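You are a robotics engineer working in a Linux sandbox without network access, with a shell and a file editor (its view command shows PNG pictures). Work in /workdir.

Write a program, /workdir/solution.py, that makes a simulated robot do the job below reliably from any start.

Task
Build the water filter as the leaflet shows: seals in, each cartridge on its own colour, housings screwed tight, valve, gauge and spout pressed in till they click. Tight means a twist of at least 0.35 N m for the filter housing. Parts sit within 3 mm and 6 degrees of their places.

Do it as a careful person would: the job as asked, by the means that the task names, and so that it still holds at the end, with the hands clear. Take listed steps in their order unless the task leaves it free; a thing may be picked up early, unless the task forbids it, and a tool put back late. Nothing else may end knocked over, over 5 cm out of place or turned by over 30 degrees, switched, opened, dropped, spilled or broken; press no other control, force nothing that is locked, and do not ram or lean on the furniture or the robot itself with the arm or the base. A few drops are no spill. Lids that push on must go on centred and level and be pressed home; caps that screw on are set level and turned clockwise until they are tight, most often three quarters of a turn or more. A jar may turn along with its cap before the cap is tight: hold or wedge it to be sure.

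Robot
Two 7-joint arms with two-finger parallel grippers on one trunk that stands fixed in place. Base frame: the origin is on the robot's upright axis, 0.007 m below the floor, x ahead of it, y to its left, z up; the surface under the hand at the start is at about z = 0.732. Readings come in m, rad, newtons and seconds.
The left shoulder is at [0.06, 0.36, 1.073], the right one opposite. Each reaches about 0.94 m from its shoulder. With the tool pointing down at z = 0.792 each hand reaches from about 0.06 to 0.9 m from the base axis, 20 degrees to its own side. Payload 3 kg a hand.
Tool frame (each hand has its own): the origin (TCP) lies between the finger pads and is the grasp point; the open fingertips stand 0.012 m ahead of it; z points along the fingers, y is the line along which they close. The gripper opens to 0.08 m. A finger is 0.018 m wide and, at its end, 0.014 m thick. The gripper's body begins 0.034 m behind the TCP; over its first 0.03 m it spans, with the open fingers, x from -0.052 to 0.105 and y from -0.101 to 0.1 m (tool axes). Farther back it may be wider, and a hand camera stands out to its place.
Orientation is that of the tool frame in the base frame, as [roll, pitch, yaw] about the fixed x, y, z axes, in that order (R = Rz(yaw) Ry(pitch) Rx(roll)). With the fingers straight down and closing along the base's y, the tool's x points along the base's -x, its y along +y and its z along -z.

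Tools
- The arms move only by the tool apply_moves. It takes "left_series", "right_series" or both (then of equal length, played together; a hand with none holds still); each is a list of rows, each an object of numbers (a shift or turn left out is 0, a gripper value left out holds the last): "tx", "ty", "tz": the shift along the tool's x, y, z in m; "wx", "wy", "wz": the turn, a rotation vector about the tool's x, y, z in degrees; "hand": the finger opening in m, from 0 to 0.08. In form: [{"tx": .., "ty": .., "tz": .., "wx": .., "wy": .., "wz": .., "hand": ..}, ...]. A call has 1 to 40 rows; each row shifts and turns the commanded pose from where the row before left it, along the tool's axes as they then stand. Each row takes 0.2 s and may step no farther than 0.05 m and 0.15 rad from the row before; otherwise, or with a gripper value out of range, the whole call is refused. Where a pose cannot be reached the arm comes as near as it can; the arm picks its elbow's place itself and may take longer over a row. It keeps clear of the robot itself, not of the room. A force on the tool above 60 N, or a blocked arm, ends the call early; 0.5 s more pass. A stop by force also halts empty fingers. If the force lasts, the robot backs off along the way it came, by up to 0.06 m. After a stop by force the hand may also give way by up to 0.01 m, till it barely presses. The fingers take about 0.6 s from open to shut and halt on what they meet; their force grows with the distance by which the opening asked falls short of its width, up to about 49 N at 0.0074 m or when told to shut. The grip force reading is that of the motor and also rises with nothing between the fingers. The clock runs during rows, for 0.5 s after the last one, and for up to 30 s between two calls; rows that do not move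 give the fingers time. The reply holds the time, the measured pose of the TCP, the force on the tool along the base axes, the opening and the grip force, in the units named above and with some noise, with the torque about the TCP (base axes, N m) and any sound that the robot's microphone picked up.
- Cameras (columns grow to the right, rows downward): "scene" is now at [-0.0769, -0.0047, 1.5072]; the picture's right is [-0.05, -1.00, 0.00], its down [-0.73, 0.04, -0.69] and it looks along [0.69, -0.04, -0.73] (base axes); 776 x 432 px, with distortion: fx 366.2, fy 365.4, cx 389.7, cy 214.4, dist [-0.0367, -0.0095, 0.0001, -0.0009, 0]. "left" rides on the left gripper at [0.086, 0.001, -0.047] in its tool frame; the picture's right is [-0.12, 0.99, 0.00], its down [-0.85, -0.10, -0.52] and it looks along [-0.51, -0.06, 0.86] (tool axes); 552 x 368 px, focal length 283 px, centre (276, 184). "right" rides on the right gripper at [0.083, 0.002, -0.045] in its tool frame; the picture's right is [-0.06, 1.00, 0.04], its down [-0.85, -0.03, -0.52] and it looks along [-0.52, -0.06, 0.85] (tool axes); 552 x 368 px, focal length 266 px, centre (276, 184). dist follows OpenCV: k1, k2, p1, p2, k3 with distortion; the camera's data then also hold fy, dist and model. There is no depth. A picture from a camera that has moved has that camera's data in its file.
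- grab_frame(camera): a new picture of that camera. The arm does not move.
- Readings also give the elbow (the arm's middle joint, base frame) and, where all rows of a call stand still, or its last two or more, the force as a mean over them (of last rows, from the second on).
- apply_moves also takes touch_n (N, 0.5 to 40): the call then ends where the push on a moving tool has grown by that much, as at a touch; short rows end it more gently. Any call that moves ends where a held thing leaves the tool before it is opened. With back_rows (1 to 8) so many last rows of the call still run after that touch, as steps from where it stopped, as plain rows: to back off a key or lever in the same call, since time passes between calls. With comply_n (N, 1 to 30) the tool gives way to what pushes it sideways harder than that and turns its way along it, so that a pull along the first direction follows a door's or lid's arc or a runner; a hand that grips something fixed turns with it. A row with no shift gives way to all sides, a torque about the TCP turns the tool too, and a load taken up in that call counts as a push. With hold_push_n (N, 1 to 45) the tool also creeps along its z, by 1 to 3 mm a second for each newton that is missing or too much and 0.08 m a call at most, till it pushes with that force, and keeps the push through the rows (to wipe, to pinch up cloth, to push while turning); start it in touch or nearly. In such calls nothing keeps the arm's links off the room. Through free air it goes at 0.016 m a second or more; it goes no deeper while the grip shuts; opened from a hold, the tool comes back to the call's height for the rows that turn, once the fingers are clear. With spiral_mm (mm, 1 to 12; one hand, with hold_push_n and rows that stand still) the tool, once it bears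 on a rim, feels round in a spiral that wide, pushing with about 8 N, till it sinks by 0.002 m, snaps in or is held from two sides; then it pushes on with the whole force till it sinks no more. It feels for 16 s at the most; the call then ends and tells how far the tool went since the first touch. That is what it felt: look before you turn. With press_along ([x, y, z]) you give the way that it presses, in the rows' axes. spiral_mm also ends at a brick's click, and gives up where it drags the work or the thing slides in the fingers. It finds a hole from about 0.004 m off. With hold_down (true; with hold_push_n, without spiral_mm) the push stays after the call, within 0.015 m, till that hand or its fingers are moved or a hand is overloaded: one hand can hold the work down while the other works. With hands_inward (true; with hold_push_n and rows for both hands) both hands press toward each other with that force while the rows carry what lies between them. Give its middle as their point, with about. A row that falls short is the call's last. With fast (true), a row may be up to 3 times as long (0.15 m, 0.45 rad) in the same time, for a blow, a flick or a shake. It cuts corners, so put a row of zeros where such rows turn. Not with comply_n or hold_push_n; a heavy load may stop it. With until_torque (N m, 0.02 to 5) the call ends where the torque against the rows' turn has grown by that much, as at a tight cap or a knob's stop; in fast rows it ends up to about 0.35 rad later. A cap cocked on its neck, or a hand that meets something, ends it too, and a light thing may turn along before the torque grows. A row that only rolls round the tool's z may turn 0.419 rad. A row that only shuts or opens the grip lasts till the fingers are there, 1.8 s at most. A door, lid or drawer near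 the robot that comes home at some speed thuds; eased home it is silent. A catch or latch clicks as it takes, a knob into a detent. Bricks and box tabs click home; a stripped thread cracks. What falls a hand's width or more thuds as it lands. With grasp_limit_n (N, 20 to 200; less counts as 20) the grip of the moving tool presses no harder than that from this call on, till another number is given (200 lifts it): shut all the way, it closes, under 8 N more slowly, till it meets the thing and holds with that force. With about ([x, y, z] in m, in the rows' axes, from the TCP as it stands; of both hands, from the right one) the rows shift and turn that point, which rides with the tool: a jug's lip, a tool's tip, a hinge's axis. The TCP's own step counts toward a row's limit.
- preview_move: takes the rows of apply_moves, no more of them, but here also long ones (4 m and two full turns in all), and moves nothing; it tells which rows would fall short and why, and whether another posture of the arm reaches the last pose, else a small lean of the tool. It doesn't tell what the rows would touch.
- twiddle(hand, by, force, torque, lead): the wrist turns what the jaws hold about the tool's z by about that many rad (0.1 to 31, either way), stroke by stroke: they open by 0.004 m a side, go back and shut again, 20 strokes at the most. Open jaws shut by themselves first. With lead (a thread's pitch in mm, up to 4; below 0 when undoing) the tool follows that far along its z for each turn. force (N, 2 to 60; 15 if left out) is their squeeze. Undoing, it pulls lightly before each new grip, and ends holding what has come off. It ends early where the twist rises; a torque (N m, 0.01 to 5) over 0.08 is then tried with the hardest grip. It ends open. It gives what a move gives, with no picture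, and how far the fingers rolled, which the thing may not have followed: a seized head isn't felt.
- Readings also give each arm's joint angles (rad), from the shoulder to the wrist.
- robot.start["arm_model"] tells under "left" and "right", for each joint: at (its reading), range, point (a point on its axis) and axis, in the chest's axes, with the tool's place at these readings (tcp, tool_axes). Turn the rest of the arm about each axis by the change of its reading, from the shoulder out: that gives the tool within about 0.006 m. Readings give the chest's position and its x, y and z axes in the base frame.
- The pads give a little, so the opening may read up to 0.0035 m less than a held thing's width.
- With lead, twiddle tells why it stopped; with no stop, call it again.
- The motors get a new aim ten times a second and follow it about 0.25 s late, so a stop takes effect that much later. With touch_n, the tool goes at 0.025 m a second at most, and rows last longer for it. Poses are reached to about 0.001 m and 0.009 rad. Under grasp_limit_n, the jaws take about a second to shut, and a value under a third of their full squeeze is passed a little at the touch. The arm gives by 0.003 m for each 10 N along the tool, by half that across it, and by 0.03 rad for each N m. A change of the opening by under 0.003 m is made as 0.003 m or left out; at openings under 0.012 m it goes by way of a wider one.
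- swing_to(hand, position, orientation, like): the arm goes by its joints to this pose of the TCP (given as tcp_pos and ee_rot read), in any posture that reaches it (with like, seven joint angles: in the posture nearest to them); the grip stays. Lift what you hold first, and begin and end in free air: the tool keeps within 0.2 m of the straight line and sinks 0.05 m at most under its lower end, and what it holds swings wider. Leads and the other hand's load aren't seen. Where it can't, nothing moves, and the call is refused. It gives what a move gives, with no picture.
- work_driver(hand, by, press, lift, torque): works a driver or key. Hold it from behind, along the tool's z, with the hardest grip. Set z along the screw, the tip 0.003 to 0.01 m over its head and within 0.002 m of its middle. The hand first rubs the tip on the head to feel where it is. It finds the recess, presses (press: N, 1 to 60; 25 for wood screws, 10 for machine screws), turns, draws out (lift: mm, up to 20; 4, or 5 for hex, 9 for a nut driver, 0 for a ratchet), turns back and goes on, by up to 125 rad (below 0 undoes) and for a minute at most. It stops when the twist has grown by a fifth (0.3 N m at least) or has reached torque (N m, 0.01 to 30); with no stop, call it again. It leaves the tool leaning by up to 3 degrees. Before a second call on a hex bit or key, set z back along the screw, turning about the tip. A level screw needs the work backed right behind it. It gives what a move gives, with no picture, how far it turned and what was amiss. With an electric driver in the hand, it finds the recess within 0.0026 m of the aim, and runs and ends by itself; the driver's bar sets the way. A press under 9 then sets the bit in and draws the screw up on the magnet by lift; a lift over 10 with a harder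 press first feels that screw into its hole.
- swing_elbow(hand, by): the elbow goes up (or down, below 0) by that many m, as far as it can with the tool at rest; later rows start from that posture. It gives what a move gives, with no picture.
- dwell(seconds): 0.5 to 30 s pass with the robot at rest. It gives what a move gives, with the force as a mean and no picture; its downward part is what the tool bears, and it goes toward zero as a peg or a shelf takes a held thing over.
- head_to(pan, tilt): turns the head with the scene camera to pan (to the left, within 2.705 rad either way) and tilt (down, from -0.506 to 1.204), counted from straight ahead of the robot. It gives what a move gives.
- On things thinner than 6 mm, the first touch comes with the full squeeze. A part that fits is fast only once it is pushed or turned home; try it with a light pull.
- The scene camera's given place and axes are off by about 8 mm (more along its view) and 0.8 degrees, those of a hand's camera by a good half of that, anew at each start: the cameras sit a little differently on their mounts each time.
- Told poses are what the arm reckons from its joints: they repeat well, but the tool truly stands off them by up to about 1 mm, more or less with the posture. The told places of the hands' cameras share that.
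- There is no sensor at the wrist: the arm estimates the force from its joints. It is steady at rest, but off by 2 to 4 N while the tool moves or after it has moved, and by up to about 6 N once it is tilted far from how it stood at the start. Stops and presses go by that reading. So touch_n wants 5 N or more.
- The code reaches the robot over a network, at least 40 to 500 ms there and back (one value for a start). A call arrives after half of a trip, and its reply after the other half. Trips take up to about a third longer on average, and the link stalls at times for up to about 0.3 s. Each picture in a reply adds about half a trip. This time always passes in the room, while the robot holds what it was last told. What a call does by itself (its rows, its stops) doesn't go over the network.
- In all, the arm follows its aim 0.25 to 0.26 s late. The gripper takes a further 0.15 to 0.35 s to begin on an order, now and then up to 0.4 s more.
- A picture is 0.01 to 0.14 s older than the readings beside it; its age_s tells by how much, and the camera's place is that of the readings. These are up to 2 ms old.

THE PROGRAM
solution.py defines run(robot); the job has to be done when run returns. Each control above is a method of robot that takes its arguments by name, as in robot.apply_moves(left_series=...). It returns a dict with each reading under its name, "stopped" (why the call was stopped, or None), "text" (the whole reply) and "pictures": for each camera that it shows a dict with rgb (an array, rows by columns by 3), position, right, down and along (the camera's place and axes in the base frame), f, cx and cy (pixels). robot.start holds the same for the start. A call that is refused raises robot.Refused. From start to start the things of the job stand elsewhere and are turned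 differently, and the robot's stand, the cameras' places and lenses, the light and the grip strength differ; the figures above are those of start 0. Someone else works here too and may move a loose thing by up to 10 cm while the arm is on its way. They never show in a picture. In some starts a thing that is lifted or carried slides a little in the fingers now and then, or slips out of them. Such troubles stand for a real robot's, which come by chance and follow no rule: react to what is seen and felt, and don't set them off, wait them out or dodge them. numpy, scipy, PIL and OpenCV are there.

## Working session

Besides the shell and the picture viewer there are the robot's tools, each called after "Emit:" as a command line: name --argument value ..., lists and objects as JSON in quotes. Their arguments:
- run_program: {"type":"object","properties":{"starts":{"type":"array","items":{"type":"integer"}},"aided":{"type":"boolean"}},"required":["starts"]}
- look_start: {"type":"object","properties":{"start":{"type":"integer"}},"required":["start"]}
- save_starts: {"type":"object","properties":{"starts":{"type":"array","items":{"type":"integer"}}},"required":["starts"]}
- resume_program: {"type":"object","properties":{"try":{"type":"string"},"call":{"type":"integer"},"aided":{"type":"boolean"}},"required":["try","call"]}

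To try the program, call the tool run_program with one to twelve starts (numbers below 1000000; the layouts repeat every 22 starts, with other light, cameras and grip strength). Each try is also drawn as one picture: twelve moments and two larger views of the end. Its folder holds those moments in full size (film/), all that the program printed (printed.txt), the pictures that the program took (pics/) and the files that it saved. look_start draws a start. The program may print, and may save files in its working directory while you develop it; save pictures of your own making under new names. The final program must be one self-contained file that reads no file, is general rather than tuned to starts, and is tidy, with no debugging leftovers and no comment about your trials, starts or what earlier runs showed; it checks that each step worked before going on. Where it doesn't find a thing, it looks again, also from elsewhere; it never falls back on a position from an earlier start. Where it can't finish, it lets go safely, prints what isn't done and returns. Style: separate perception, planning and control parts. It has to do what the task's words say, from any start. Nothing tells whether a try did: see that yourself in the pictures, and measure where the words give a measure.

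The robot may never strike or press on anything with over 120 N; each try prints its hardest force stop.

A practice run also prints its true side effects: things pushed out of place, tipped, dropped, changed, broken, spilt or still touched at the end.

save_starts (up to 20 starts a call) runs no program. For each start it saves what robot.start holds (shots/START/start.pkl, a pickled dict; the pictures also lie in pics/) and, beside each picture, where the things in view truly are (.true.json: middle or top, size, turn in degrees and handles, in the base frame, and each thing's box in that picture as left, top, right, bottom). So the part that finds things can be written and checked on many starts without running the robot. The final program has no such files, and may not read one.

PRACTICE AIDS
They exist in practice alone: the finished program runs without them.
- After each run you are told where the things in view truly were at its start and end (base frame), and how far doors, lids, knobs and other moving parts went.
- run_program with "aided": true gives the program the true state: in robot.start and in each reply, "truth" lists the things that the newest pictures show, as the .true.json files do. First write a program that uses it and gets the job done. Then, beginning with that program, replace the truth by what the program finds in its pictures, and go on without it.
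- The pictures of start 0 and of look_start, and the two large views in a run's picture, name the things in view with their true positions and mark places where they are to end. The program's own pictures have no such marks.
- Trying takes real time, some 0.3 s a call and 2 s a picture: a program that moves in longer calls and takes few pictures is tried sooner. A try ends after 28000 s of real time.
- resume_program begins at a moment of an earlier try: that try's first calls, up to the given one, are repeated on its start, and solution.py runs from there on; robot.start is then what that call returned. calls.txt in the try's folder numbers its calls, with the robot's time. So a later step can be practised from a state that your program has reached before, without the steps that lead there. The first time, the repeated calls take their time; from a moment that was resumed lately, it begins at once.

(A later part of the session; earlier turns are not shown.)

```bash
cd /workdir; cat src/m_planning.py src/n_moves.py
```

```text
# ======================================================================================
# Planning
# ======================================================================================

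FAR = 0.05
FINGERS = 2 * len(FINGER_BALLS)
APPROACH = 0.06
LIFT = 0.07


class Failure(Exception):
    """A step could not be planned or did not work."""


@dataclass
class Limb:
    """One arm as it stands: its joints, its tool's pose, its opening and what it holds."""
    arm: Arm
    joints: np.ndarray
    tool: np.ndarray
    opening: float
    load: Thing = None
    grasp: Grasp = None

    def put(self, tool):
        self.tool = tool
        if self.load:
            self.load.pose = tool @ inverse(self.grasp.frame)

    def carried_balls(self):
        """Balls of the hand and its load, in the tool's frame."""
        balls = hand_balls(self.opening)
        return balls if self.load is None else np.vstack([balls, carried(inverse(self.grasp.frame), self.load.kind.balls)])

    def balls(self, joints=None):
        tool, links = self.arm.shape(self.joints if joints is None else joints)
        return np.concatenate([carried(tool, self.carried_balls()), links], -2)


@dataclass
class Stop:
    """A short straight path of the tool, with a posture for each of its poses."""
    hand: str
    tools: np.ndarray
    joints: np.ndarray
    cost: float


def crowding(room, least, ample):
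    """The cost of having little room; infinite below the least."""
    return np.where(room < least, np.inf, 2.5 * np.clip((ample - room) / (ample - least), 0, 1) ** 2)


class Planner:
    """Finds postures and ways for the arms among the things of a world."""

    def __init__(self, world, limbs):
        self.world, self.limbs, self.random = world, limbs, np.random.default_rng(0)

    def rooms(self, balls, skip=(), table=True):
        """The free room round each ball, as far as it matters."""
        flat = balls.reshape(-1, 4)
        room = np.minimum(self.world.ground_distance(flat[:, :3], table) - flat[:, 3] + 1.5 * MM, FAR)
        loads = [limb.load for limb in self.limbs.values()]
        for thing in self.world.things:
            if thing not in skip and thing not in loads:
                near = np.nonzero(norm(flat[:, :3] - thing.middle) - flat[:, 3] < thing.kind.reach + FAR)[0]
                if len(near):
                    distance = thing.kind.distance(apply(inverse(thing.pose), flat[near, :3]))
                    room[near] = np.minimum(room[near], distance - flat[near, 3])
        return room.reshape(balls.shape[:-1])

    def hand_cost(self, tools, openings, skip=(), touched=(), floor=0.0):
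        """How tight it is for the hand along paths of poses (paths by poses); the fingers may meet what is touched."""
        balls = hand_balls(np.broadcast_to(openings, tools.shape[:-2]))
        balls = np.concatenate([apply(tools, balls[..., :3]), balls[..., 3:]], -1)
        fingers = self.rooms(balls[..., :FINGERS, :], (*skip, *touched), table=False).min((-1, -2))
        fingers[(balls[..., 2] - balls[..., 3]).min((-1, -2)) < floor] = 0
        palm = self.rooms(balls[..., FINGERS:, :], skip).min((-1, -2))
        return 0.6 * crowding(fingers, 2.2 * MM, 7 * MM) + crowding(palm, 4 * MM, 18 * MM)

    def arm_room(self, hand, joints):
        """The room that the links have from the things, and the hand from the robot's own body."""
        tool, links = self.limbs[hand].arm.shape(joints)
        front = carried(tool, np.vstack([CAMERA_BALLS, PALM_BALLS[:22:3]]))
        own = np.minimum(ball_gap(front, links[..., :-3, :]), ball_gap(np.concatenate([front, links[..., 6:, :]], -2), TRUNK_BALLS))
        return np.minimum(self.rooms(links).min(-1), own + 0.01)

    def stops(self, hand, paths, costs, avoid=None, haste=0.1):
        """The best postures along each path of poses (paths by poses), and the costs with theirs added."""
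        limb = self.limbs[hand]
        joints = np.full(paths.shape[:2] + (7,), np.nan)
        costs, live = np.array(costs, float), np.nonzero(np.isfinite(costs))[0]
        if not len(live):
            return joints, costs
        options = limb.arm.solve(paths[live].reshape(-1, 4, 4)).reshape(len(live), paths.shape[1], -1, 7)
        strain = limb.arm.strain(options).max(1) + haste * np.nan_to_num(limb.arm.travel(options[:, 0], limb.joints))
        strain[~(np.abs(np.diff(options, axis=1)).max((1, 3), initial=0) < 0.9)] = np.inf
        extra = np.full(len(live), np.inf)
        for _ in range(3 if len(live) > 400 else 10):
            best = strain.argmin(1)
            rows = np.nonzero(strain[np.arange(len(live)), best] < extra)[0]
            if not len(rows):
                break
            chosen = options[rows, :, best[rows]]
            room = self.arm_room(hand, chosen).min(-1)
            if avoid is not None:
                room = np.minimum(room, ball_gap(limb.balls(chosen), avoid).min(-1) - 0.01)
            total = strain[rows, best[rows]] + crowding(room, 0.003, 0.05)
            better = total < extra[rows]
            extra[rows[better]], joints[live[rows[better]]] = total[better], chosen[better]
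            strain[rows] = np.where(limb.arm.travel(options[rows, 0], chosen[:, None, 0]) < 0.15, np.inf, strain[rows])
        costs[live] += extra
        return joints, costs

    def best_stop(self, hand, paths, costs, **options):
        joints, costs = self.stops(hand, paths, costs, **options)
        best = costs.argmin()
        return Stop(hand, paths[best], joints[best], costs[best]) if np.isfinite(costs[best]) else None

    # ---- ways between postures

    def posture_room(self, hand, joints):
        limb = self.limbs[hand]
        balls = limb.balls(joints)
        room = np.minimum(self.rooms(balls).min(-1), self.arm_room(hand, joints) + 0.015)
        return np.minimum(room, ball_gap(balls, self.limbs[other(hand)].balls()) - 0.01)

    def route(self, hand, goal):
        """Postures that lead to the goal, joined by straight lines in the joints' space; None if there is no way."""
        tries = ((0.03, 30), (0.03, 80), (0.02, 30), (0.02, 80), (0.012, 30), (0.012, 80))
        return next(filter(None, (self.route_within(hand, goal, margin, count) for margin, count in tries)), None)

    def route_within(self, hand, goal, margin, count):
        """A route that keeps a margin except near its ends, among so many scattered postures."""
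        arm, start = self.limbs[hand].arm, self.limbs[hand].joints
        ends = np.array([start, goal])
        end_rooms = self.posture_room(hand, ends)

        def free(joints):
            allowed = end_rooms - 0.003 + 0.1 * arm.travel(joints[:, None], ends)
            return self.posture_room(hand, joints) >= np.minimum(allowed.min(1), margin)

        def clear(a, b):
            shares = np.linspace(0, 1, int(arm.travel(a, b) / 0.012) + 3)[1:-1, None]
            return all(free(a + part * (b - a)).all() for part in (shares[2::5], shares) if len(part))

        if clear(start, goal):
            return [goal]
        nodes = self.via_postures(arm, start, goal, count)
        nodes = np.vstack([ends, nodes[free(nodes)]])
        way = lazy_path(arm.travel(nodes[:, None], nodes) + 0.15, lambda i, j: clear(nodes[i], nodes[j]))
        return way and list(nodes[way[1:]])

    def via_postures(self, arm, start, goal, count):
        """Postures worth passing through: raised ones near the straight way, and scattered ones."""
        line = start + np.linspace(0, 1, 5)[:, None] * (goal - start)
        raised = np.vstack([line - lift * np.eye(7)[1] for lift in (0.12, 0.3, 0.55)])
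        tools = arm.tool(np.array([start, goal]))
        away = [np.array([shifted(tool, height * EZ) for height in (0.05, 0.12, 0.22, 0.34)] + [backed(tool, 0.08)]) for tool in tools]
        options = [arm.solve(poses) for poses in away]
        near = [option[np.nan_to_num(arm.travel(option, end), nan=9).argmin()] for group, end in zip(options, (start, goal))
                for option in group]
        loose = self.random.choice(raised, count)
        loose = loose + self.random.normal(size=(count, 7)) * (0.3, 0.2, 0.25, 0.3, 0.5, 0.4, 0.6)
        nodes = np.vstack([raised, near, loose])
        return nodes[np.isfinite(arm.strain(nodes))]

    def rest_posture(self, hand):
        """The arm drawn aside, out of the other's way and out of the head camera's view."""
        side = 1 if hand == "left" else -1
        tools = np.array([[pose((x, side * 0.5, self.world.table + 0.44)) @ turned(EZ, yaw) @ DOWN]
                          for x in (0.3, 0.36) for yaw in (-1.2, 0, 1.2)])
        return self.best_stop(hand, tools, np.repeat([0.0, 0.3], 3), haste=0.5).joints[0]

    # ---- places to look from

    def viewpoint(self, hand, points, mount, distance=0.22, elevation=55 * DEG, unlike=(), unrolled=(), work=()):
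        """A posture from which the hand's camera sees the points.

        The view is unlike the given directions, and the picture's right is unlike the unrolled ones.
        It leaves the other arm room for the postures of its work.
        """
        limb, target = self.limbs[hand], np.mean(points, axis=0)
        sides = np.array([np.cos(up) * heading(azimuth) + np.sin(up) * EZ
                          for up in np.array([8, 22, 38, 54, 70]) * DEG for azimuth in circle(16)] + [EZ])
        ranges = distance * np.array([1, 1.25, 1.6, 2.1])
        sides, ranges = np.tile(sides, (len(ranges), 1)), np.repeat(ranges, len(sides))
        eyes = target + ranges[:, None] * sides
        worker = replace(self.limbs[other(hand)], load=None)
        busy = np.vstack(worker.balls(np.vstack([worker.joints, *work])))
        seen = np.mean([self.world.visible(np.tile(point, (len(eyes), 1)), eyes, busy, slack=0.025) for point in points], axis=0)
        costs = 2.5 * np.log(ranges / distance) + 1.2 * (np.arcsin(sides[:, 2]) - elevation) ** 2 + 6 * (1 - seen)
        for side in unlike:
            costs += 2.5 * (sides @ unit(side)) ** 4
        rolls = turned(EZ, circle(8))
        for batch in np.array_split(np.argsort(costs), 5):
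            tools = (pose(eyes[batch], axes_along(-sides[batch]))[:, None] @ rolls @ inverse(mount)).reshape(-1, 1, 4, 4)
            balls = carried(tools[:, 0], limb.carried_balls())
            room = np.minimum(self.rooms(balls).min(-1), ball_gap(balls, busy) - 0.02)
            total = np.repeat(costs[batch], len(rolls)) + crowding(room, 0.018, 0.045)
            for right in unrolled:
                total += 2.5 * np.maximum(tools[:, 0, :3, 1] @ right, 0) ** 2
            stop = self.best_stop(hand, tools, total, avoid=busy, haste=0.8)
            if stop:
                return stop
        return None


def lazy_path(lengths, clear):
    """The shortest path from node 0 to node 1, asking as few edges as needed whether they are clear."""
    queue, done = [(lengths[0, 1], 0.0, [0])], set()
    for _ in range(400):
        while queue and queue[0][2][-1] in done:
            heapq.heappop(queue)
        if not queue:
            break
        _, length, way = heapq.heappop(queue)
        if len(way) > 1 and not clear(*way[-2:]):
            continue
        if way[-1] == 1:
            return way
        done.add(way[-1])
        for node in set(range(len(lengths))) - done:
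            total = length + lengths[way[-1], node]
            heapq.heappush(queue, (total + lengths[node, 1] * (node != 1), total, way + [node]))
    return None


DETOUR, TOO_HARD = 3.0, 6.5
FINGERTIPS = Grasp(pose(12.1 * MM * EZ) @ DOWN, 15 * MM, 22 * MM)


@dataclass
class Hold:
    """A way to take or leave a thing: the tool's poses and postures when drawn back, at the thing, and after the move."""
    hand: str
    grasp: Grasp
    tools: np.ndarray
    joints: np.ndarray
    cost: float

    @property
    def frame(self):
        return self.tools[1] @ inverse(self.grasp.frame)


class Station:
    """What it costs to take or leave a thing, by hand, by pose of the thing and by grasp."""

    def __init__(self, planner, thing, frames, grasps, rise=LIFT, extra=0.0, leaving=False, touched=(), back=0.0):
        tools = frames[:, None] @ np.array([grasp.frame for grasp in grasps])
        paths = np.stack([backed(tools, APPROACH), backed(tools, APPROACH / 2), tools,
                          raised(backed(tools, back / 2), rise / 2), raised(backed(tools, back), rise)], 2).reshape(-1, 5, 4, 4)
        costs = (np.broadcast_to(extra, (2, *tools.shape[:2])) + [grasp.cost for grasp in grasps]).reshape(2, -1)
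        costs[:, paths[:, 2, 2, 2] > 0.3] = np.inf
        openings = np.tile([grasp.release if leaving else grasp.opening for grasp in grasps], len(frames))
        live = np.isfinite(costs).any(0)
        costs[:, live] += planner.hand_cost(paths[live], openings[live, None], (thing,), touched, thing.kind.lowest(frames[0]))
        joints, costs = zip(*(planner.stops(hand, paths[:, ::2], cost) for hand, cost in zip(HANDS, costs)))
        self.grasps, self.paths = grasps, paths[:, ::2].reshape(*tools.shape[:2], 3, 4, 4)
        self.joints, self.costs = np.reshape(joints, (2, *tools.shape[:2], 3, 7)), np.reshape(costs, (2, *tools.shape[:2]))

    def best(self, extra=0.0):
        """The cheapest hold, given further costs by hand, pose and grasp; None if there is none."""
        total = self.costs + extra
        hand, frame, grasp = index = np.unravel_index(total.argmin(), total.shape)
        if np.isfinite(total[index]):
            return Hold(HANDS[hand], self.grasps[grasp], self.paths[frame, grasp], self.joints[index], total[index])
        return None

    @property
    def least(self):
        return self.costs.min(1, keepdims=True)


def only(hand):
    return np.where(np.array(HANDS) == hand, 0, np.inf)[:, None, None]


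class Tactician:
    """Chooses hands, grasps and places for moving things."""

    def __init__(self, planner):
        self.planner, self.world = planner, planner.world

    def standing_cost(self, thing, frames, least, ample, skip=()):
        """How tight it is for the thing itself at each pose."""
        balls = carried(frames, thing.kind.balls)
        return crowding(self.planner.rooms(balls, (thing, *skip), table=False).min(-1), least, ample)

    def taking(self, thing):
        """Taking a thing where it is: straight up or, if there is no room for that, back along the way that the hand came."""
        station = partial(Station, self.planner, thing, thing.kind.spins(thing.pose), thing.kind.grasps,
                          touched=self.world.all_of(REST, BASE) if thing.kind is SEAL else ())
        upward = station()
        return upward if upward.costs.min() < np.inf or thing.kind is SPOUT else station(rise=3 * MM, back=APPROACH)

    def seating(self, thing, seat, grasps, turns=24):
        """Setting a part loosely into its seat. A fitting may go in at any turn, since it can be turned there."""
        base = self.world.base
        spins = wrap(circle(turns))
        frames = seat.frame(base, seat.loose) @ turned(EZ, spins)
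        extra = np.zeros(len(spins))
        if not thing.kind.round:
            extra = (spins != 0) * 2.0 + 0.5 * np.abs(spins) + self.standing_cost(thing, frames, 4 * MM, 10 * MM, (base,))
        return Station(self.planner, thing, frames, grasps, seat.clear - seat.loose, extra[:, None], leaving=True,
                       touched=(base,) if thing.kind is SEAL else ())

    def spots(self, thing, count=400):
        """Resting poses on free parts of the table, with their costs."""
        kind, random = thing.kind, np.random.default_rng(0)
        rests = np.array([rest for rest in kind.rests[:2] if kind.lowest(rest) < 2 * MM])
        x, y, yaw = random.uniform((0.4, -0.5, -np.pi), (0.8, 0.5, np.pi), (6 * count, 3)).T
        frames = flat_pose(x, y, self.world.table, yaw) @ rests[random.integers(len(rests), size=len(x))]
        costs = self.standing_cost(thing, frames, 0.02, FAR) + np.where(self.world.on_table(place(frames)), 0, np.inf)
        best = np.argsort(costs, kind="stable")[:count]
        return frames[best], costs[best]

    def probe(self):
        """A way to set the fingertips on a free part of the table, near the base."""
        patch = Thing(SEAL, np.eye(4))
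        frames, costs = self.spots(patch)
        costs = costs + 5 * norm(place(frames) - place(self.world.base.pose))
        return Station(self.planner, patch, frames, [FINGERTIPS], extra=costs[:, None]).best()

    def detour(self, thing, grasps, before, after):
        """The best way to set a thing down so as to take it anew; None if there is none.

        Before and after are costs by hand and grasp: of the given grasps so far, and of the kind's grasps from then on.
        """
        spots, costs = self.spots(thing)
        frames = thing.kind.spins(spots[:, None], 4)
        spins = frames.shape[1]
        leaving = Station(self.planner, thing, np.vstack(frames), grasps, extra=costs.repeat(spins)[:, None] + before, leaving=True)
        chosen = np.argsort(leaving.costs.min((0, 2)).reshape(-1, spins).min(1))[:100]
        again = Station(self.planner, thing, np.vstack(frames[chosen]), thing.kind.grasps, extra=after + DETOUR)
        onward = np.full(len(spots), np.inf)
        onward[chosen] = again.costs.min((0, 2)).reshape(-1, spins).min(1)
        return leaving.best(onward.repeat(spins)[:, None])

    def pick(self, thing, seat, reluctance):
        """The hold in which to take a part that is bound for a seat, and the one to set it down in if that is better by far enough."""
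        grasps = thing.kind.grasps
        taking, seating = self.taking(thing), self.seating(thing, seat, grasps)
        direct = (taking.least + seating.least).min() - reluctance
        if taking.costs.min() + seating.costs.min() + 2 * DETOUR < direct:
            easiest = np.argsort(taking.costs.min((0, 1)))[:6]
            leaving = self.detour(thing, [grasps[index] for index in easiest], taking.least[..., easiest], seating.least)
            if leaving and leaving.cost < direct:
                return taking.best(only(leaving.hand) + [0 if grasp is leaving.grasp else np.inf for grasp in grasps]), leaving
        return taking.best(seating.least), None

    def along(self, thing, ways, grasps, extra=0.0, moving=()):
        """The best hold that takes a thing along one of the ways (ways by poses), with others moving along."""
        tools = (ways[:, None] @ np.array([grasp.frame for grasp in grasps])[:, None]).reshape(-1, *ways.shape[1:])
        paths = np.concatenate([backed(tools[:, :1], APPROACH), tools, backed(tools[:, -1:], APPROACH)], 1)
        openings = np.tile([grasp.release for grasp in grasps], len(ways))[:, None]
        costs = (np.broadcast_to(extra, len(ways))[:, None] + [grasp.cost for grasp in grasps]).ravel()
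        costs += np.maximum(self.planner.hand_cost(paths[:, :2], openings, (thing,)),
                            self.planner.hand_cost(paths[:, 2:], openings, (thing, *moving)))
        joints, costs = map(np.array, zip(*(self.planner.stops(hand, paths, costs, haste=0.3) for hand in HANDS)))
        hand, best = np.unravel_index(costs.argmin(), costs.shape)
        return Hold(HANDS[hand], grasps[best % len(grasps)], paths[best], joints[hand, best], costs[hand, best])

    def stroke(self, thing, turn, grasps):
        """A hold that turns an upright thing about its axis by as much of the given angle as can be; and that angle."""
        starts, found = thing.kind.spins(thing.pose, 24), []
        for share in (1, 0.75, 0.55, 0.4, 0.28, 0.18):
            loss = 2.5 * np.log(1 / share) + (share < 1)
            if all(hold.cost > loss + 0.5 for hold, _ in found):
                angles = np.linspace(0, share * turn, int(abs(share * turn) / 0.4) + 2)
                found.append((self.along(thing, starts[:, None] @ turned(EZ, angles), grasps, loss), angles[-1]))
        hold, angle = min(found, key=lambda option: option[0].cost)
        if hold.cost == np.inf:
            raise Failure(f"no hand can turn the {thing.kind.name}")
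        return hold, angle

    def overreach(self, frames, seats):
        """For each pose of the base, a rough cost of how far a wrist has to go from a shoulder to work at the seats."""
        shoulders = np.array([limb.arm.shoulder for limb in self.planner.limbs.values()])
        needs = [norm(apply(frames, seat.spot + wrists)[..., None, :] - shoulders).min((-1, -2)) - easy
                 for seat in seats for wrists, easy in WRISTS[seat.kind]]
        return 250 * np.max(needs, axis=0, initial=0)

    def handy(self, kind):
        """The grasps in which a kind can be taken with ease, where it is or from elsewhere on the table."""
        part = Thing(kind, np.eye(4))
        frames = np.vstack(kind.spins(self.spots(part, 80)[0][:, None], 4))
        stations = [Station(self.planner, part, frames, kind.grasps), *map(self.taking, self.world.loose(kind))]
        return [grasp for grasp, *costs in zip(kind.grasps, *(station.costs.min((0, 1)) for station in stations)) if min(costs) < 4]

    def hardship(self, frames, seats):
        """For each pose of the base, what the hardest of the work at the seats would cost."""
        if seats[0].kind not in FITTINGS:
            return self.overreach(frames, seats)
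        world, before, costs = self.world, self.world.base.pose, np.zeros(len(frames))
        for seat in seats:
            part, handy = Thing(seat.kind, np.eye(4)), self.handy(seat.kind) or seat.kind.grasps
            for index, frame in enumerate(frames):
                world.move_base(frame)
                pressing = self.seating(part, seat, part.kind.grasps, 24 if part.kind.round else 1)
                costs[index] = max(costs[index], pressing.costs.min() + self.seating(part, seat, handy).costs.min())
            world.move_base(before)
        return costs

    def drag(self, handle, seats):
        """A hold on the handle that moves the base to where the work at the seats is easier; None if there is no need or way."""
        base, random, count = self.world.base, self.planner.random, 2500
        now = self.hardship(base.pose[None], seats)[0]
        if now < TOO_HARD:
            return None
        shifts, yaws = random.laplace(0, 0.07, (count, 3)) * (1, 1, 0), wrap(random.laplace(0, 0.6, count))
        shares = np.linspace(0, 1, 7)
        ways = shifted(base.pose @ turned(EZ, yaws[:, None] * shares), shifts[:, None] * shares[:, None])
        costs = np.where(self.world.on_table(place(ways[:, -1])), 5 * norm(shifts) + 0.7 * np.abs(yaws), np.inf)
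        costs += self.standing_cost(base, ways[:, 2:], 6 * MM, 30 * MM, self.world.mounted).mean(1)
        likely = np.argsort(costs + self.overreach(ways[:, -1], seats) / 2 + random.uniform(0, 3, count))[:20]
        hardships = self.hardship(ways[likely, -1], seats)
        ways, costs = ways[likely], costs[likely] + np.where(hardships < now - 2, hardships, np.inf)
        best = np.argsort(costs)[:5]
        ways = handle.kind.spins((ways[best] @ inverse(base.pose) @ handle.pose)[:, :, None], 24).swapaxes(1, 2)
        hold = self.along(handle, np.vstack(ways), [grasp for grasp in handle.kind.grasps if grasp.tilt < 40 * DEG],
                          costs[best].repeat(ways.shape[1]), (base, *self.world.mounted))
        return hold if hold.cost < np.inf else None


def wrist_points(tilt=0.0, *sides):
    """Where the wrist is, from a spot of the base, when the hand works there tilted towards each of the sides; in degrees."""
    return 0.05 * EZ + 0.207 * (np.cos(tilt * DEG) * EZ + np.sin(tilt * DEG) * heading(np.array(sides or [0]) * DEG))


WRISTS = {HOUSING: [(wrist_points(), 0.77)], VALVE: [(wrist_points(60, 180, 225, 270), 0.72), (wrist_points(25, 250), 0.73)],
          GAUGE: [(wrist_points(30, 270), 0.73)], SPOUT: [(wrist_points(), 0.78)]}
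```

```bash
cd /workdir; cat src/v_skills.py
```

```text
PRESS_GRASP = replace(FINGERTIPS, frame=raised(FINGERTIPS.frame, 4 * MM))
CAP_GRASPS = [grasp for grasp in HOUSING.grasps if grasp.tilt < DEG]
STROKE, FREE_TURN = 4.3, 11.0
SNUG, TIGHT = 0.45, 0.7
HANDLE = next(seat for seat in SEATS if seat.kind is HOUSING)
TRIALS = 8


class Handler:
    """Takes, moves and leaves things."""

    def __init__(self, robot):
        self.rig, self.world = Rig(robot), World(NOMINAL_TABLE)
        self.planner = Planner(self.world, self.rig.limbs)
        self.tactician, self.mover = Tactician(self.planner), Mover(self.rig, self.planner)
        self.scout = Scout(self.rig, self.tactician, self.mover)

    def come_to(self, thing, hold, opening):
        """Brings the open hand before a thing and looks at it; gives the hold's poses for where it truly is."""
        self.rig.grip(hold.hand, opening)
        self.mover.go(hold.hand, hold.joints[0], hold.tools[0], hold.joints)
        expected = thing.pose
        self.scout.refresh(thing, [self.scout.view(hold.hand)])
        return thing.pose @ inverse(expected) @ hold.tools

    def close_on(self, thing, hold, tool):
        rig, hand = self.rig, hold.hand
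        rig.limbs[hand].grasp = hold.grasp
        if rig.line(hand, backed(tool, 0.04), tool, touch_n=FEEL):
            rig.feel(hand, tool)
        if gap(rig.limbs[hand].tool, tool)[0] > 4 * MM:
            raise Failure(f"the fingers met something on their way to the {thing.kind.name}")
        if not -4 * MM < rig.grip(hand, 0) - hold.grasp.width < 3 * MM:
            raise Failure(f"the {thing.kind.name} is not properly between the fingers")

    def let_go(self, hand):
        limb = self.rig.limbs[hand]
        opening = max(limb.grasp.release, limb.opening + 6 * MM)
        limb.load = limb.grasp = None
        if limb.opening > EMPTY:
            self.rig.grip(hand, opening)
        self.rig.line(hand, backed(limb.tool, APPROACH))

    def take(self, thing, hold):
        tools = self.come_to(thing, hold, hold.grasp.opening)
        self.close_on(thing, hold, raised(tools[1], -hold.grasp.sink))
        self.rig.limbs[hold.hand].load = thing
        if self.rig.line(hold.hand, tools[2], step=0.015):
            raise Failure(f"the {thing.kind.name} did not come along")

    def set_down(self, hold):
        self.mover.go(hold.hand, hold.joints[2], hold.tools[2], hold.joints)
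        self.rig.feel(hold.hand, raised(hold.tools[1], 8 * MM), BUMP)
        self.rig.feel(hold.hand, raised(hold.tools[1], -1 * MM), step=2 * MM)
        self.let_go(hold.hand)

    def free_hands(self):
        """Lets go of what is gripped where it stands, and sets down what is carried."""
        for hand, limb in self.rig.limbs.items():
            if limb.load:
                height = limb.load.kind.lowest(limb.load.pose) - self.world.table
                self.rig.line(hand, raised(limb.tool, np.clip(0.15 - height, 0, 0.11)), step=0.02)
                hold = self.tactician.detour(limb.load, [limb.grasp], only(hand), 0.0)
                if hold:
                    self.set_down(hold)
                else:
                    self.rig.feel(hand, raised(limb.tool, -height - 0.11))
            if limb.grasp:
                self.let_go(hand)

    def draw_base(self, handle, seats):
        """Moves the base by a handle if the work at some seats is hard to reach; tells whether it did."""
        hold = self.tactician.drag(handle, seats)
        if hold:
            base, limb = self.world.base, self.rig.limbs[hold.hand]
            tools = self.come_to(base, hold, hold.grasp.release)
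            self.close_on(handle, hold, tools[1])
            start = limb.tool
            self.rig.line(hold.hand, *raised(tools[1:-1], 4 * MM), tools[-2], step=8 * MM)
            end = limb.tool @ inverse(start) @ base.pose
            self.world.move_base(flat_pose(*place(end)[:2], self.world.table, bearing(end[:3, 0])))
            self.let_go(hold.hand)
            self.scout.refresh(base, self.scout.circle_base())
        return bool(hold)


class Builder(Handler):
    """Puts the filter together."""

    def __init__(self, robot):
        super().__init__(robot)
        self.parts, self.done, self.screwed, self.clicked = {}, [], set(), set()
        self.latest, self.loosened = None, False

    def choose(self, seat, reluctance):
        """A loose part for a seat, the hold to take it in, and the hold to set it down in if it has to be taken anew."""
        loose = self.world.loose(seat.kind)
        if seat.kind is HOUSING:
            loose.sort(key=lambda thing: -self.tactician.taking(thing).costs.min())
        loose.sort(key=lambda thing: seat.distance(self.world.base, thing) > 0.06)
        for thing in loose:
            self.latest = thing
            if seat.kind in FITTINGS and not self.scout.relocate(thing):
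                raise Failure(f"the {seat.name} is not where it was")
            hold, detour = self.tactician.pick(thing, seat, reluctance)
            if hold:
                return thing, hold, detour
        raise Failure(f"no {seat.kind.name} can be {'taken' if loose else 'seen'}")

    def fetch(self, seat):
        """Gets a part into a hand that can set it into the seat, and gives that hand."""
        for detours in range(4):
            thing, hold, detour = self.choose(seat, DETOUR * detours)
            self.take(thing, hold)
            if not detour:
                return hold.hand
            self.set_down(detour)
        raise Failure(f"the {seat.kind.name} cannot be got into a useful hold")

    def bring_over(self, hand, seat):
        """Carries a part over its seat; gives its turn about the seat's axis, and whether the other hand watches."""
        limb = self.rig.limbs[hand]
        for _ in range(3):
            hold = self.tactician.seating(limb.load, seat, [limb.grasp]).best(only(hand))
            if not hold:
                break
            spin = inverse(seat.frame(self.world.base, seat.loose)) @ hold.frame
            self.mover.go(hand, hold.joints[2], hold.tools[2], hold.joints)
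            watched = self.scout.watch(hold, seat)
            self.scout.measure_load(hand, watched)
            shift, turn = gap(hold.grasp.frame, limb.grasp.frame)
            if shift < 5 * MM and turn < 8 * DEG:
                return spin, watched
        raise Failure(f"the {seat.kind.name} has slid too far in the fingers")

    def line_up(self, hand, seat, spin, watched):
        """Brings a part's foot straight over the mouth of its seat."""
        limb, base, start = self.rig.limbs[hand], self.world.base, self.world.base.pose
        for _ in range(4):
            heights = (max(self.height(limb.load), seat.mouth + 5 * MM), seat.mouth + 5 * MM)
            aims = [self.rig.aim_for(hand, seat.frame(base, height) @ spin @ limb.grasp.frame) for height in heights]
            if self.rig.line(hand, *aims, touch_n=BUMP) and self.rig.feel(hand, aims[1], BUMP):
                raise Failure(f"the {seat.kind.name} met something on its way down")
            self.scout.measure_load(hand, watched)
            if gap(start, base.pose)[0] > 10 * MM:
                raise Failure(f"the base moves away under the {seat.kind.name}")
            miss = inverse(seat.frame(base, heights[1]) @ spin) @ limb.load.pose
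            if norm(miss[:2, 3]) < 1 * MM and angle_between(miss[:3, 2], EZ) < 2 * DEG:
                break

    def height(self, part):
        return part.pose[2, 3] - self.world.base.pose[2, 3]

    def finger_room(self, hand):
        """How far a hand may sink before its fingers come close to the collars."""
        limb = self.rig.limbs[hand]
        balls = carried(limb.tool, finger_balls(limb.opening))
        return (balls[:, 2] - balls[:, 3]).min() - self.world.table - COLLAR_TOP - 2 * MM

    def set_in(self, hand, seat):
        """Sets the part that a hand holds loosely into its seat."""
        rig, part = self.rig, self.rig.limbs[hand].load
        spin, watched = self.bring_over(hand, seat)
        depth = seat.loose + (3 * MM if seat.kind in FITTINGS else -2 * MM)
        enough = seat.mouth + 4 * MM if seat.kind is SEAL else (seat.mouth + seat.loose) / 2
        for _ in range(3):
            self.line_up(hand, seat, spin, watched)
            above = rig.aims[hand]
            rig.feel(hand, raised(above, max(depth - self.height(part), -self.finger_room(hand))), step=1.5 * MM)
            if self.height(part) > enough and seat.kind is not SEAL:
                rig.feel_for_hole(hand, 3 * MM)
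            if self.height(part) < enough and norm(place(rig.limbs[hand].tool - above)[:2]) < 4.5 * MM:
                self.parts[seat] = part
                rig.limbs[hand].load = None
                self.world.mount(part)
                return self.let_go(hand)
            rig.line(hand, above)
            self.scout.measure_load(hand, watched)
        raise Failure(f"the {seat.name} does not go in")

    def put_home(self, part, seat, height):
        part.pose = seat.frame(self.world.base, height) @ turned(EZ, -self.twist(part))
        self.world.mount(part)

    def twist(self, part):
        """The turn that would bring a part in line with the base."""
        return angle_about(EZ, part.pose[:3, 0], self.world.base.pose[:3, 0])

    def check_seated(self, part, seat):
        self.put_home(part, seat, seat.home)
        self.scout.inspect(part, seat)
        if self.height(part) - seat.home > 3.5 * MM:
            raise Failure(f"the {seat.name} sits too high")
        self.put_home(part, seat, seat.home)

    def centre_seal(self, hand, above):
        """Closes the fingers to a seal's width just over its collar, which pushes it off the rim."""
        self.rig.line(hand, above)
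        self.rig.grip(hand, 76 * MM)
        self.rig.line(hand, raised(above, -1 * MM - self.finger_room(hand)), step=3 * MM)
        self.rig.grip(hand, 58 * MM)
        self.rig.grip(hand, 64 * MM)
        self.rig.line(hand, above)
        self.rig.grip(hand, PRESS_GRASP.opening)

    def press_seal(self, seal, seat):
        """Pushes a seal down with both fingertips, crosswise by turns, till they have met the floor twice running."""
        top, floored = seat.mouth + 3 * MM, 0
        self.put_home(seal, seat, top)
        hold, _ = self.tactician.stroke(seal, np.pi / 2, [PRESS_GRASP])
        tools = self.come_to(self.world.base, hold, PRESS_GRASP.opening)[1:-1]
        limb = self.rig.limbs[hold.hand]
        for way, force in zip([tools[:1]] + [tools, tools[::-1]] * 3, (25, 25, 32, 36, 36, 36, 36)):
            self.rig.line(hold.hand, *way)
            bottom = raised(way[-1], seat.home - top)
            self.rig.press(hold.hand, bottom, force)
            short = limb.tool[2, 3] - bottom[2, 3]
            floored = floored + 1 if short < 2 * MM else 0
            if floored == 2:
                break
            if short > 8 * MM:
                self.centre_seal(hold.hand, way[-1])
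        self.rig.line(hold.hand, way[-1], backed(way[-1], APPROACH))
        if floored < 2:
            raise Failure("the seal does not go down")

    def tighten(self, hand, seat, room, eyes):
        """Turns a gripped housing on slowly, bearing down on it so that the base stays put.

        It is tight once the twist has stopped it twice running, or once the base turns along even so.
        Tells whether that came about within the room that the wrist has.
        """
        snug = False
        while room > 0.1:
            self.rig.bear_down(hand, 18)
            angle, step, torque = (0.2, 0.025, TIGHT) if snug else (0.6, 0.05, SNUG)
            rolled, stopped = self.rig.roll(hand, min(room, angle), step, until_torque=torque)
            if self.scout.base_turn(eyes, seat, rolled) > 4 * DEG or stopped and snug:
                return True
            room, snug = room - max(rolled, step), stopped
        return False

    def screw(self, housing, seat):
        """Turns a housing down its thread, stroke by stroke, till it is tight."""
        rig = self.rig
        self.put_home(housing, seat, np.clip(self.height(housing), seat.home, seat.loose))
        hold, stroke = self.tactician.stroke(housing, -STROKE, CAP_GRASPS)
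        hand, stroke = hold.hand, -stroke
        start = self.come_to(self.world.base, hold, hold.grasp.release)[1]
        eyes = [hand] + [other(hand)] * self.scout.watch(hold, seat)
        self.close_on(housing, hold, start)
        free = FREE_TURN * (seat not in self.screwed)
        self.screwed.add(seat)
        for _ in range(int(2 * FREE_TURN / stroke) + 2):
            if free > 0.1:
                rig.bear_down(hand, 6)
                rolled, stopped = rig.roll(hand, free / np.ceil(free / stroke), until_torque=TIGHT)
                free = 0.0 if stopped else free - rolled
            elif self.tighten(hand, seat, stroke, eyes):
                return self.let_go(hand)
            rig.grip(hand, hold.grasp.release)
            level = max(rig.limbs[hand].tool[2, 3], (seat.frame(self.world.base, seat.home) @ hold.grasp.frame)[2, 3])
            rolled = (angle_about(-EZ, start[:3, 0], rig.aims[hand][:3, 0]) + 1) % (2 * np.pi) - 1
            rig.line(hand, raised(start, level - start[2, 3]) @ turned(EZ, rolled))
            rig.roll(hand, -rolled)
            rig.grip(hand, 0)
        raise Failure("the housing does not come tight")

    def press_fitting(self, part, seat):
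        """Turns a fitting in its port, stroke by stroke, till it faces as in the leaflet, and presses it home."""
        for _ in range(12):
            self.scout.inspect(part, seat)
            self.put_home(part, seat, seat.loose)
            twist = self.twist(part)
            hold, angle = self.tactician.stroke(part, twist, part.kind.grasps)
            tools = self.come_to(self.world.base, hold, hold.grasp.release)
            self.close_on(part, hold, tools[1])
            self.rig.line(hold.hand, *tools[2:-1])
            part.pose = part.pose @ turned(EZ, angle)
            self.world.mount(part)
            if abs(twist) < 8 * DEG and angle == twist:
                if not self.rig.press_till_click(hold.hand):
                    raise Failure(f"the {seat.name} did not click")
                self.clicked.add(seat)
                return self.let_go(hold.hand)
            self.let_go(hold.hand)
        raise Failure(f"the {seat.name} cannot be turned the right way")

    def make_reachable(self, seat):
        """Moves the base where the work is hard to reach: by a collar or a port at first, later by the middle housing."""
        kinds = FITTINGS if seat.kind in FITTINGS else (HOUSING,)
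        seats = [ahead for ahead in SEATS if ahead.kind in kinds and ahead not in self.done]
        if HANDLE not in self.done:
            self.draw_base(self.world.base, seats)
        else:
            self.loosened |= self.draw_base(self.parts[HANDLE], seats)
        if self.loosened:
            self.screw(self.parts[HANDLE], HANDLE)
            self.loosened = False

    def fill(self, seat):
        self.make_reachable(seat)
        if seat not in self.parts:
            self.set_in(self.fetch(seat), seat)
        part = self.parts[seat]
        if seat.kind is SEAL:
            self.press_seal(part, seat)
        elif seat.kind is HOUSING:
            self.screw(part, seat)
        elif seat.kind in FITTINGS and seat not in self.clicked:
            self.press_fitting(part, seat)
        self.check_seated(part, seat)

    def recover(self, seat):
        self.free_hands()
        self.world.mounted.pop(self.parts.pop(seat, None), None)
        part = self.scout.review((self.latest or self.world.base).middle, seat)
        if part:
            self.parts[seat] = part
            self.world.mount(part)

    def attempt(self, seat):
        for trial in range(TRIALS):
            try:
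                if trial:
                    self.recover(seat)
                return self.fill(seat)
            except Failure as failure:
                print(f"{seat.name}: {failure}")
        raise Failure(f"the {seat.name} could not be fitted")

    def build(self):
        self.scout.take_stock()
        for seat in SEATS:
            self.attempt(seat)
            self.done.append(seat)

    def withdraw(self):
        self.free_hands()
        for hand in HANDS * 2:
            self.mover.park(hand)


def run(robot):
    builder = Builder(robot)
    for step in (builder.build, builder.withdraw):
        try:
            step()
        except Failure as failure:
            print(f"Stopped: {failure}.")
    undone = [seat.name for seat in SEATS if seat not in builder.done]
    print(f"Not done: {', '.join(undone)}." if undone else "The water filter is built.")
```

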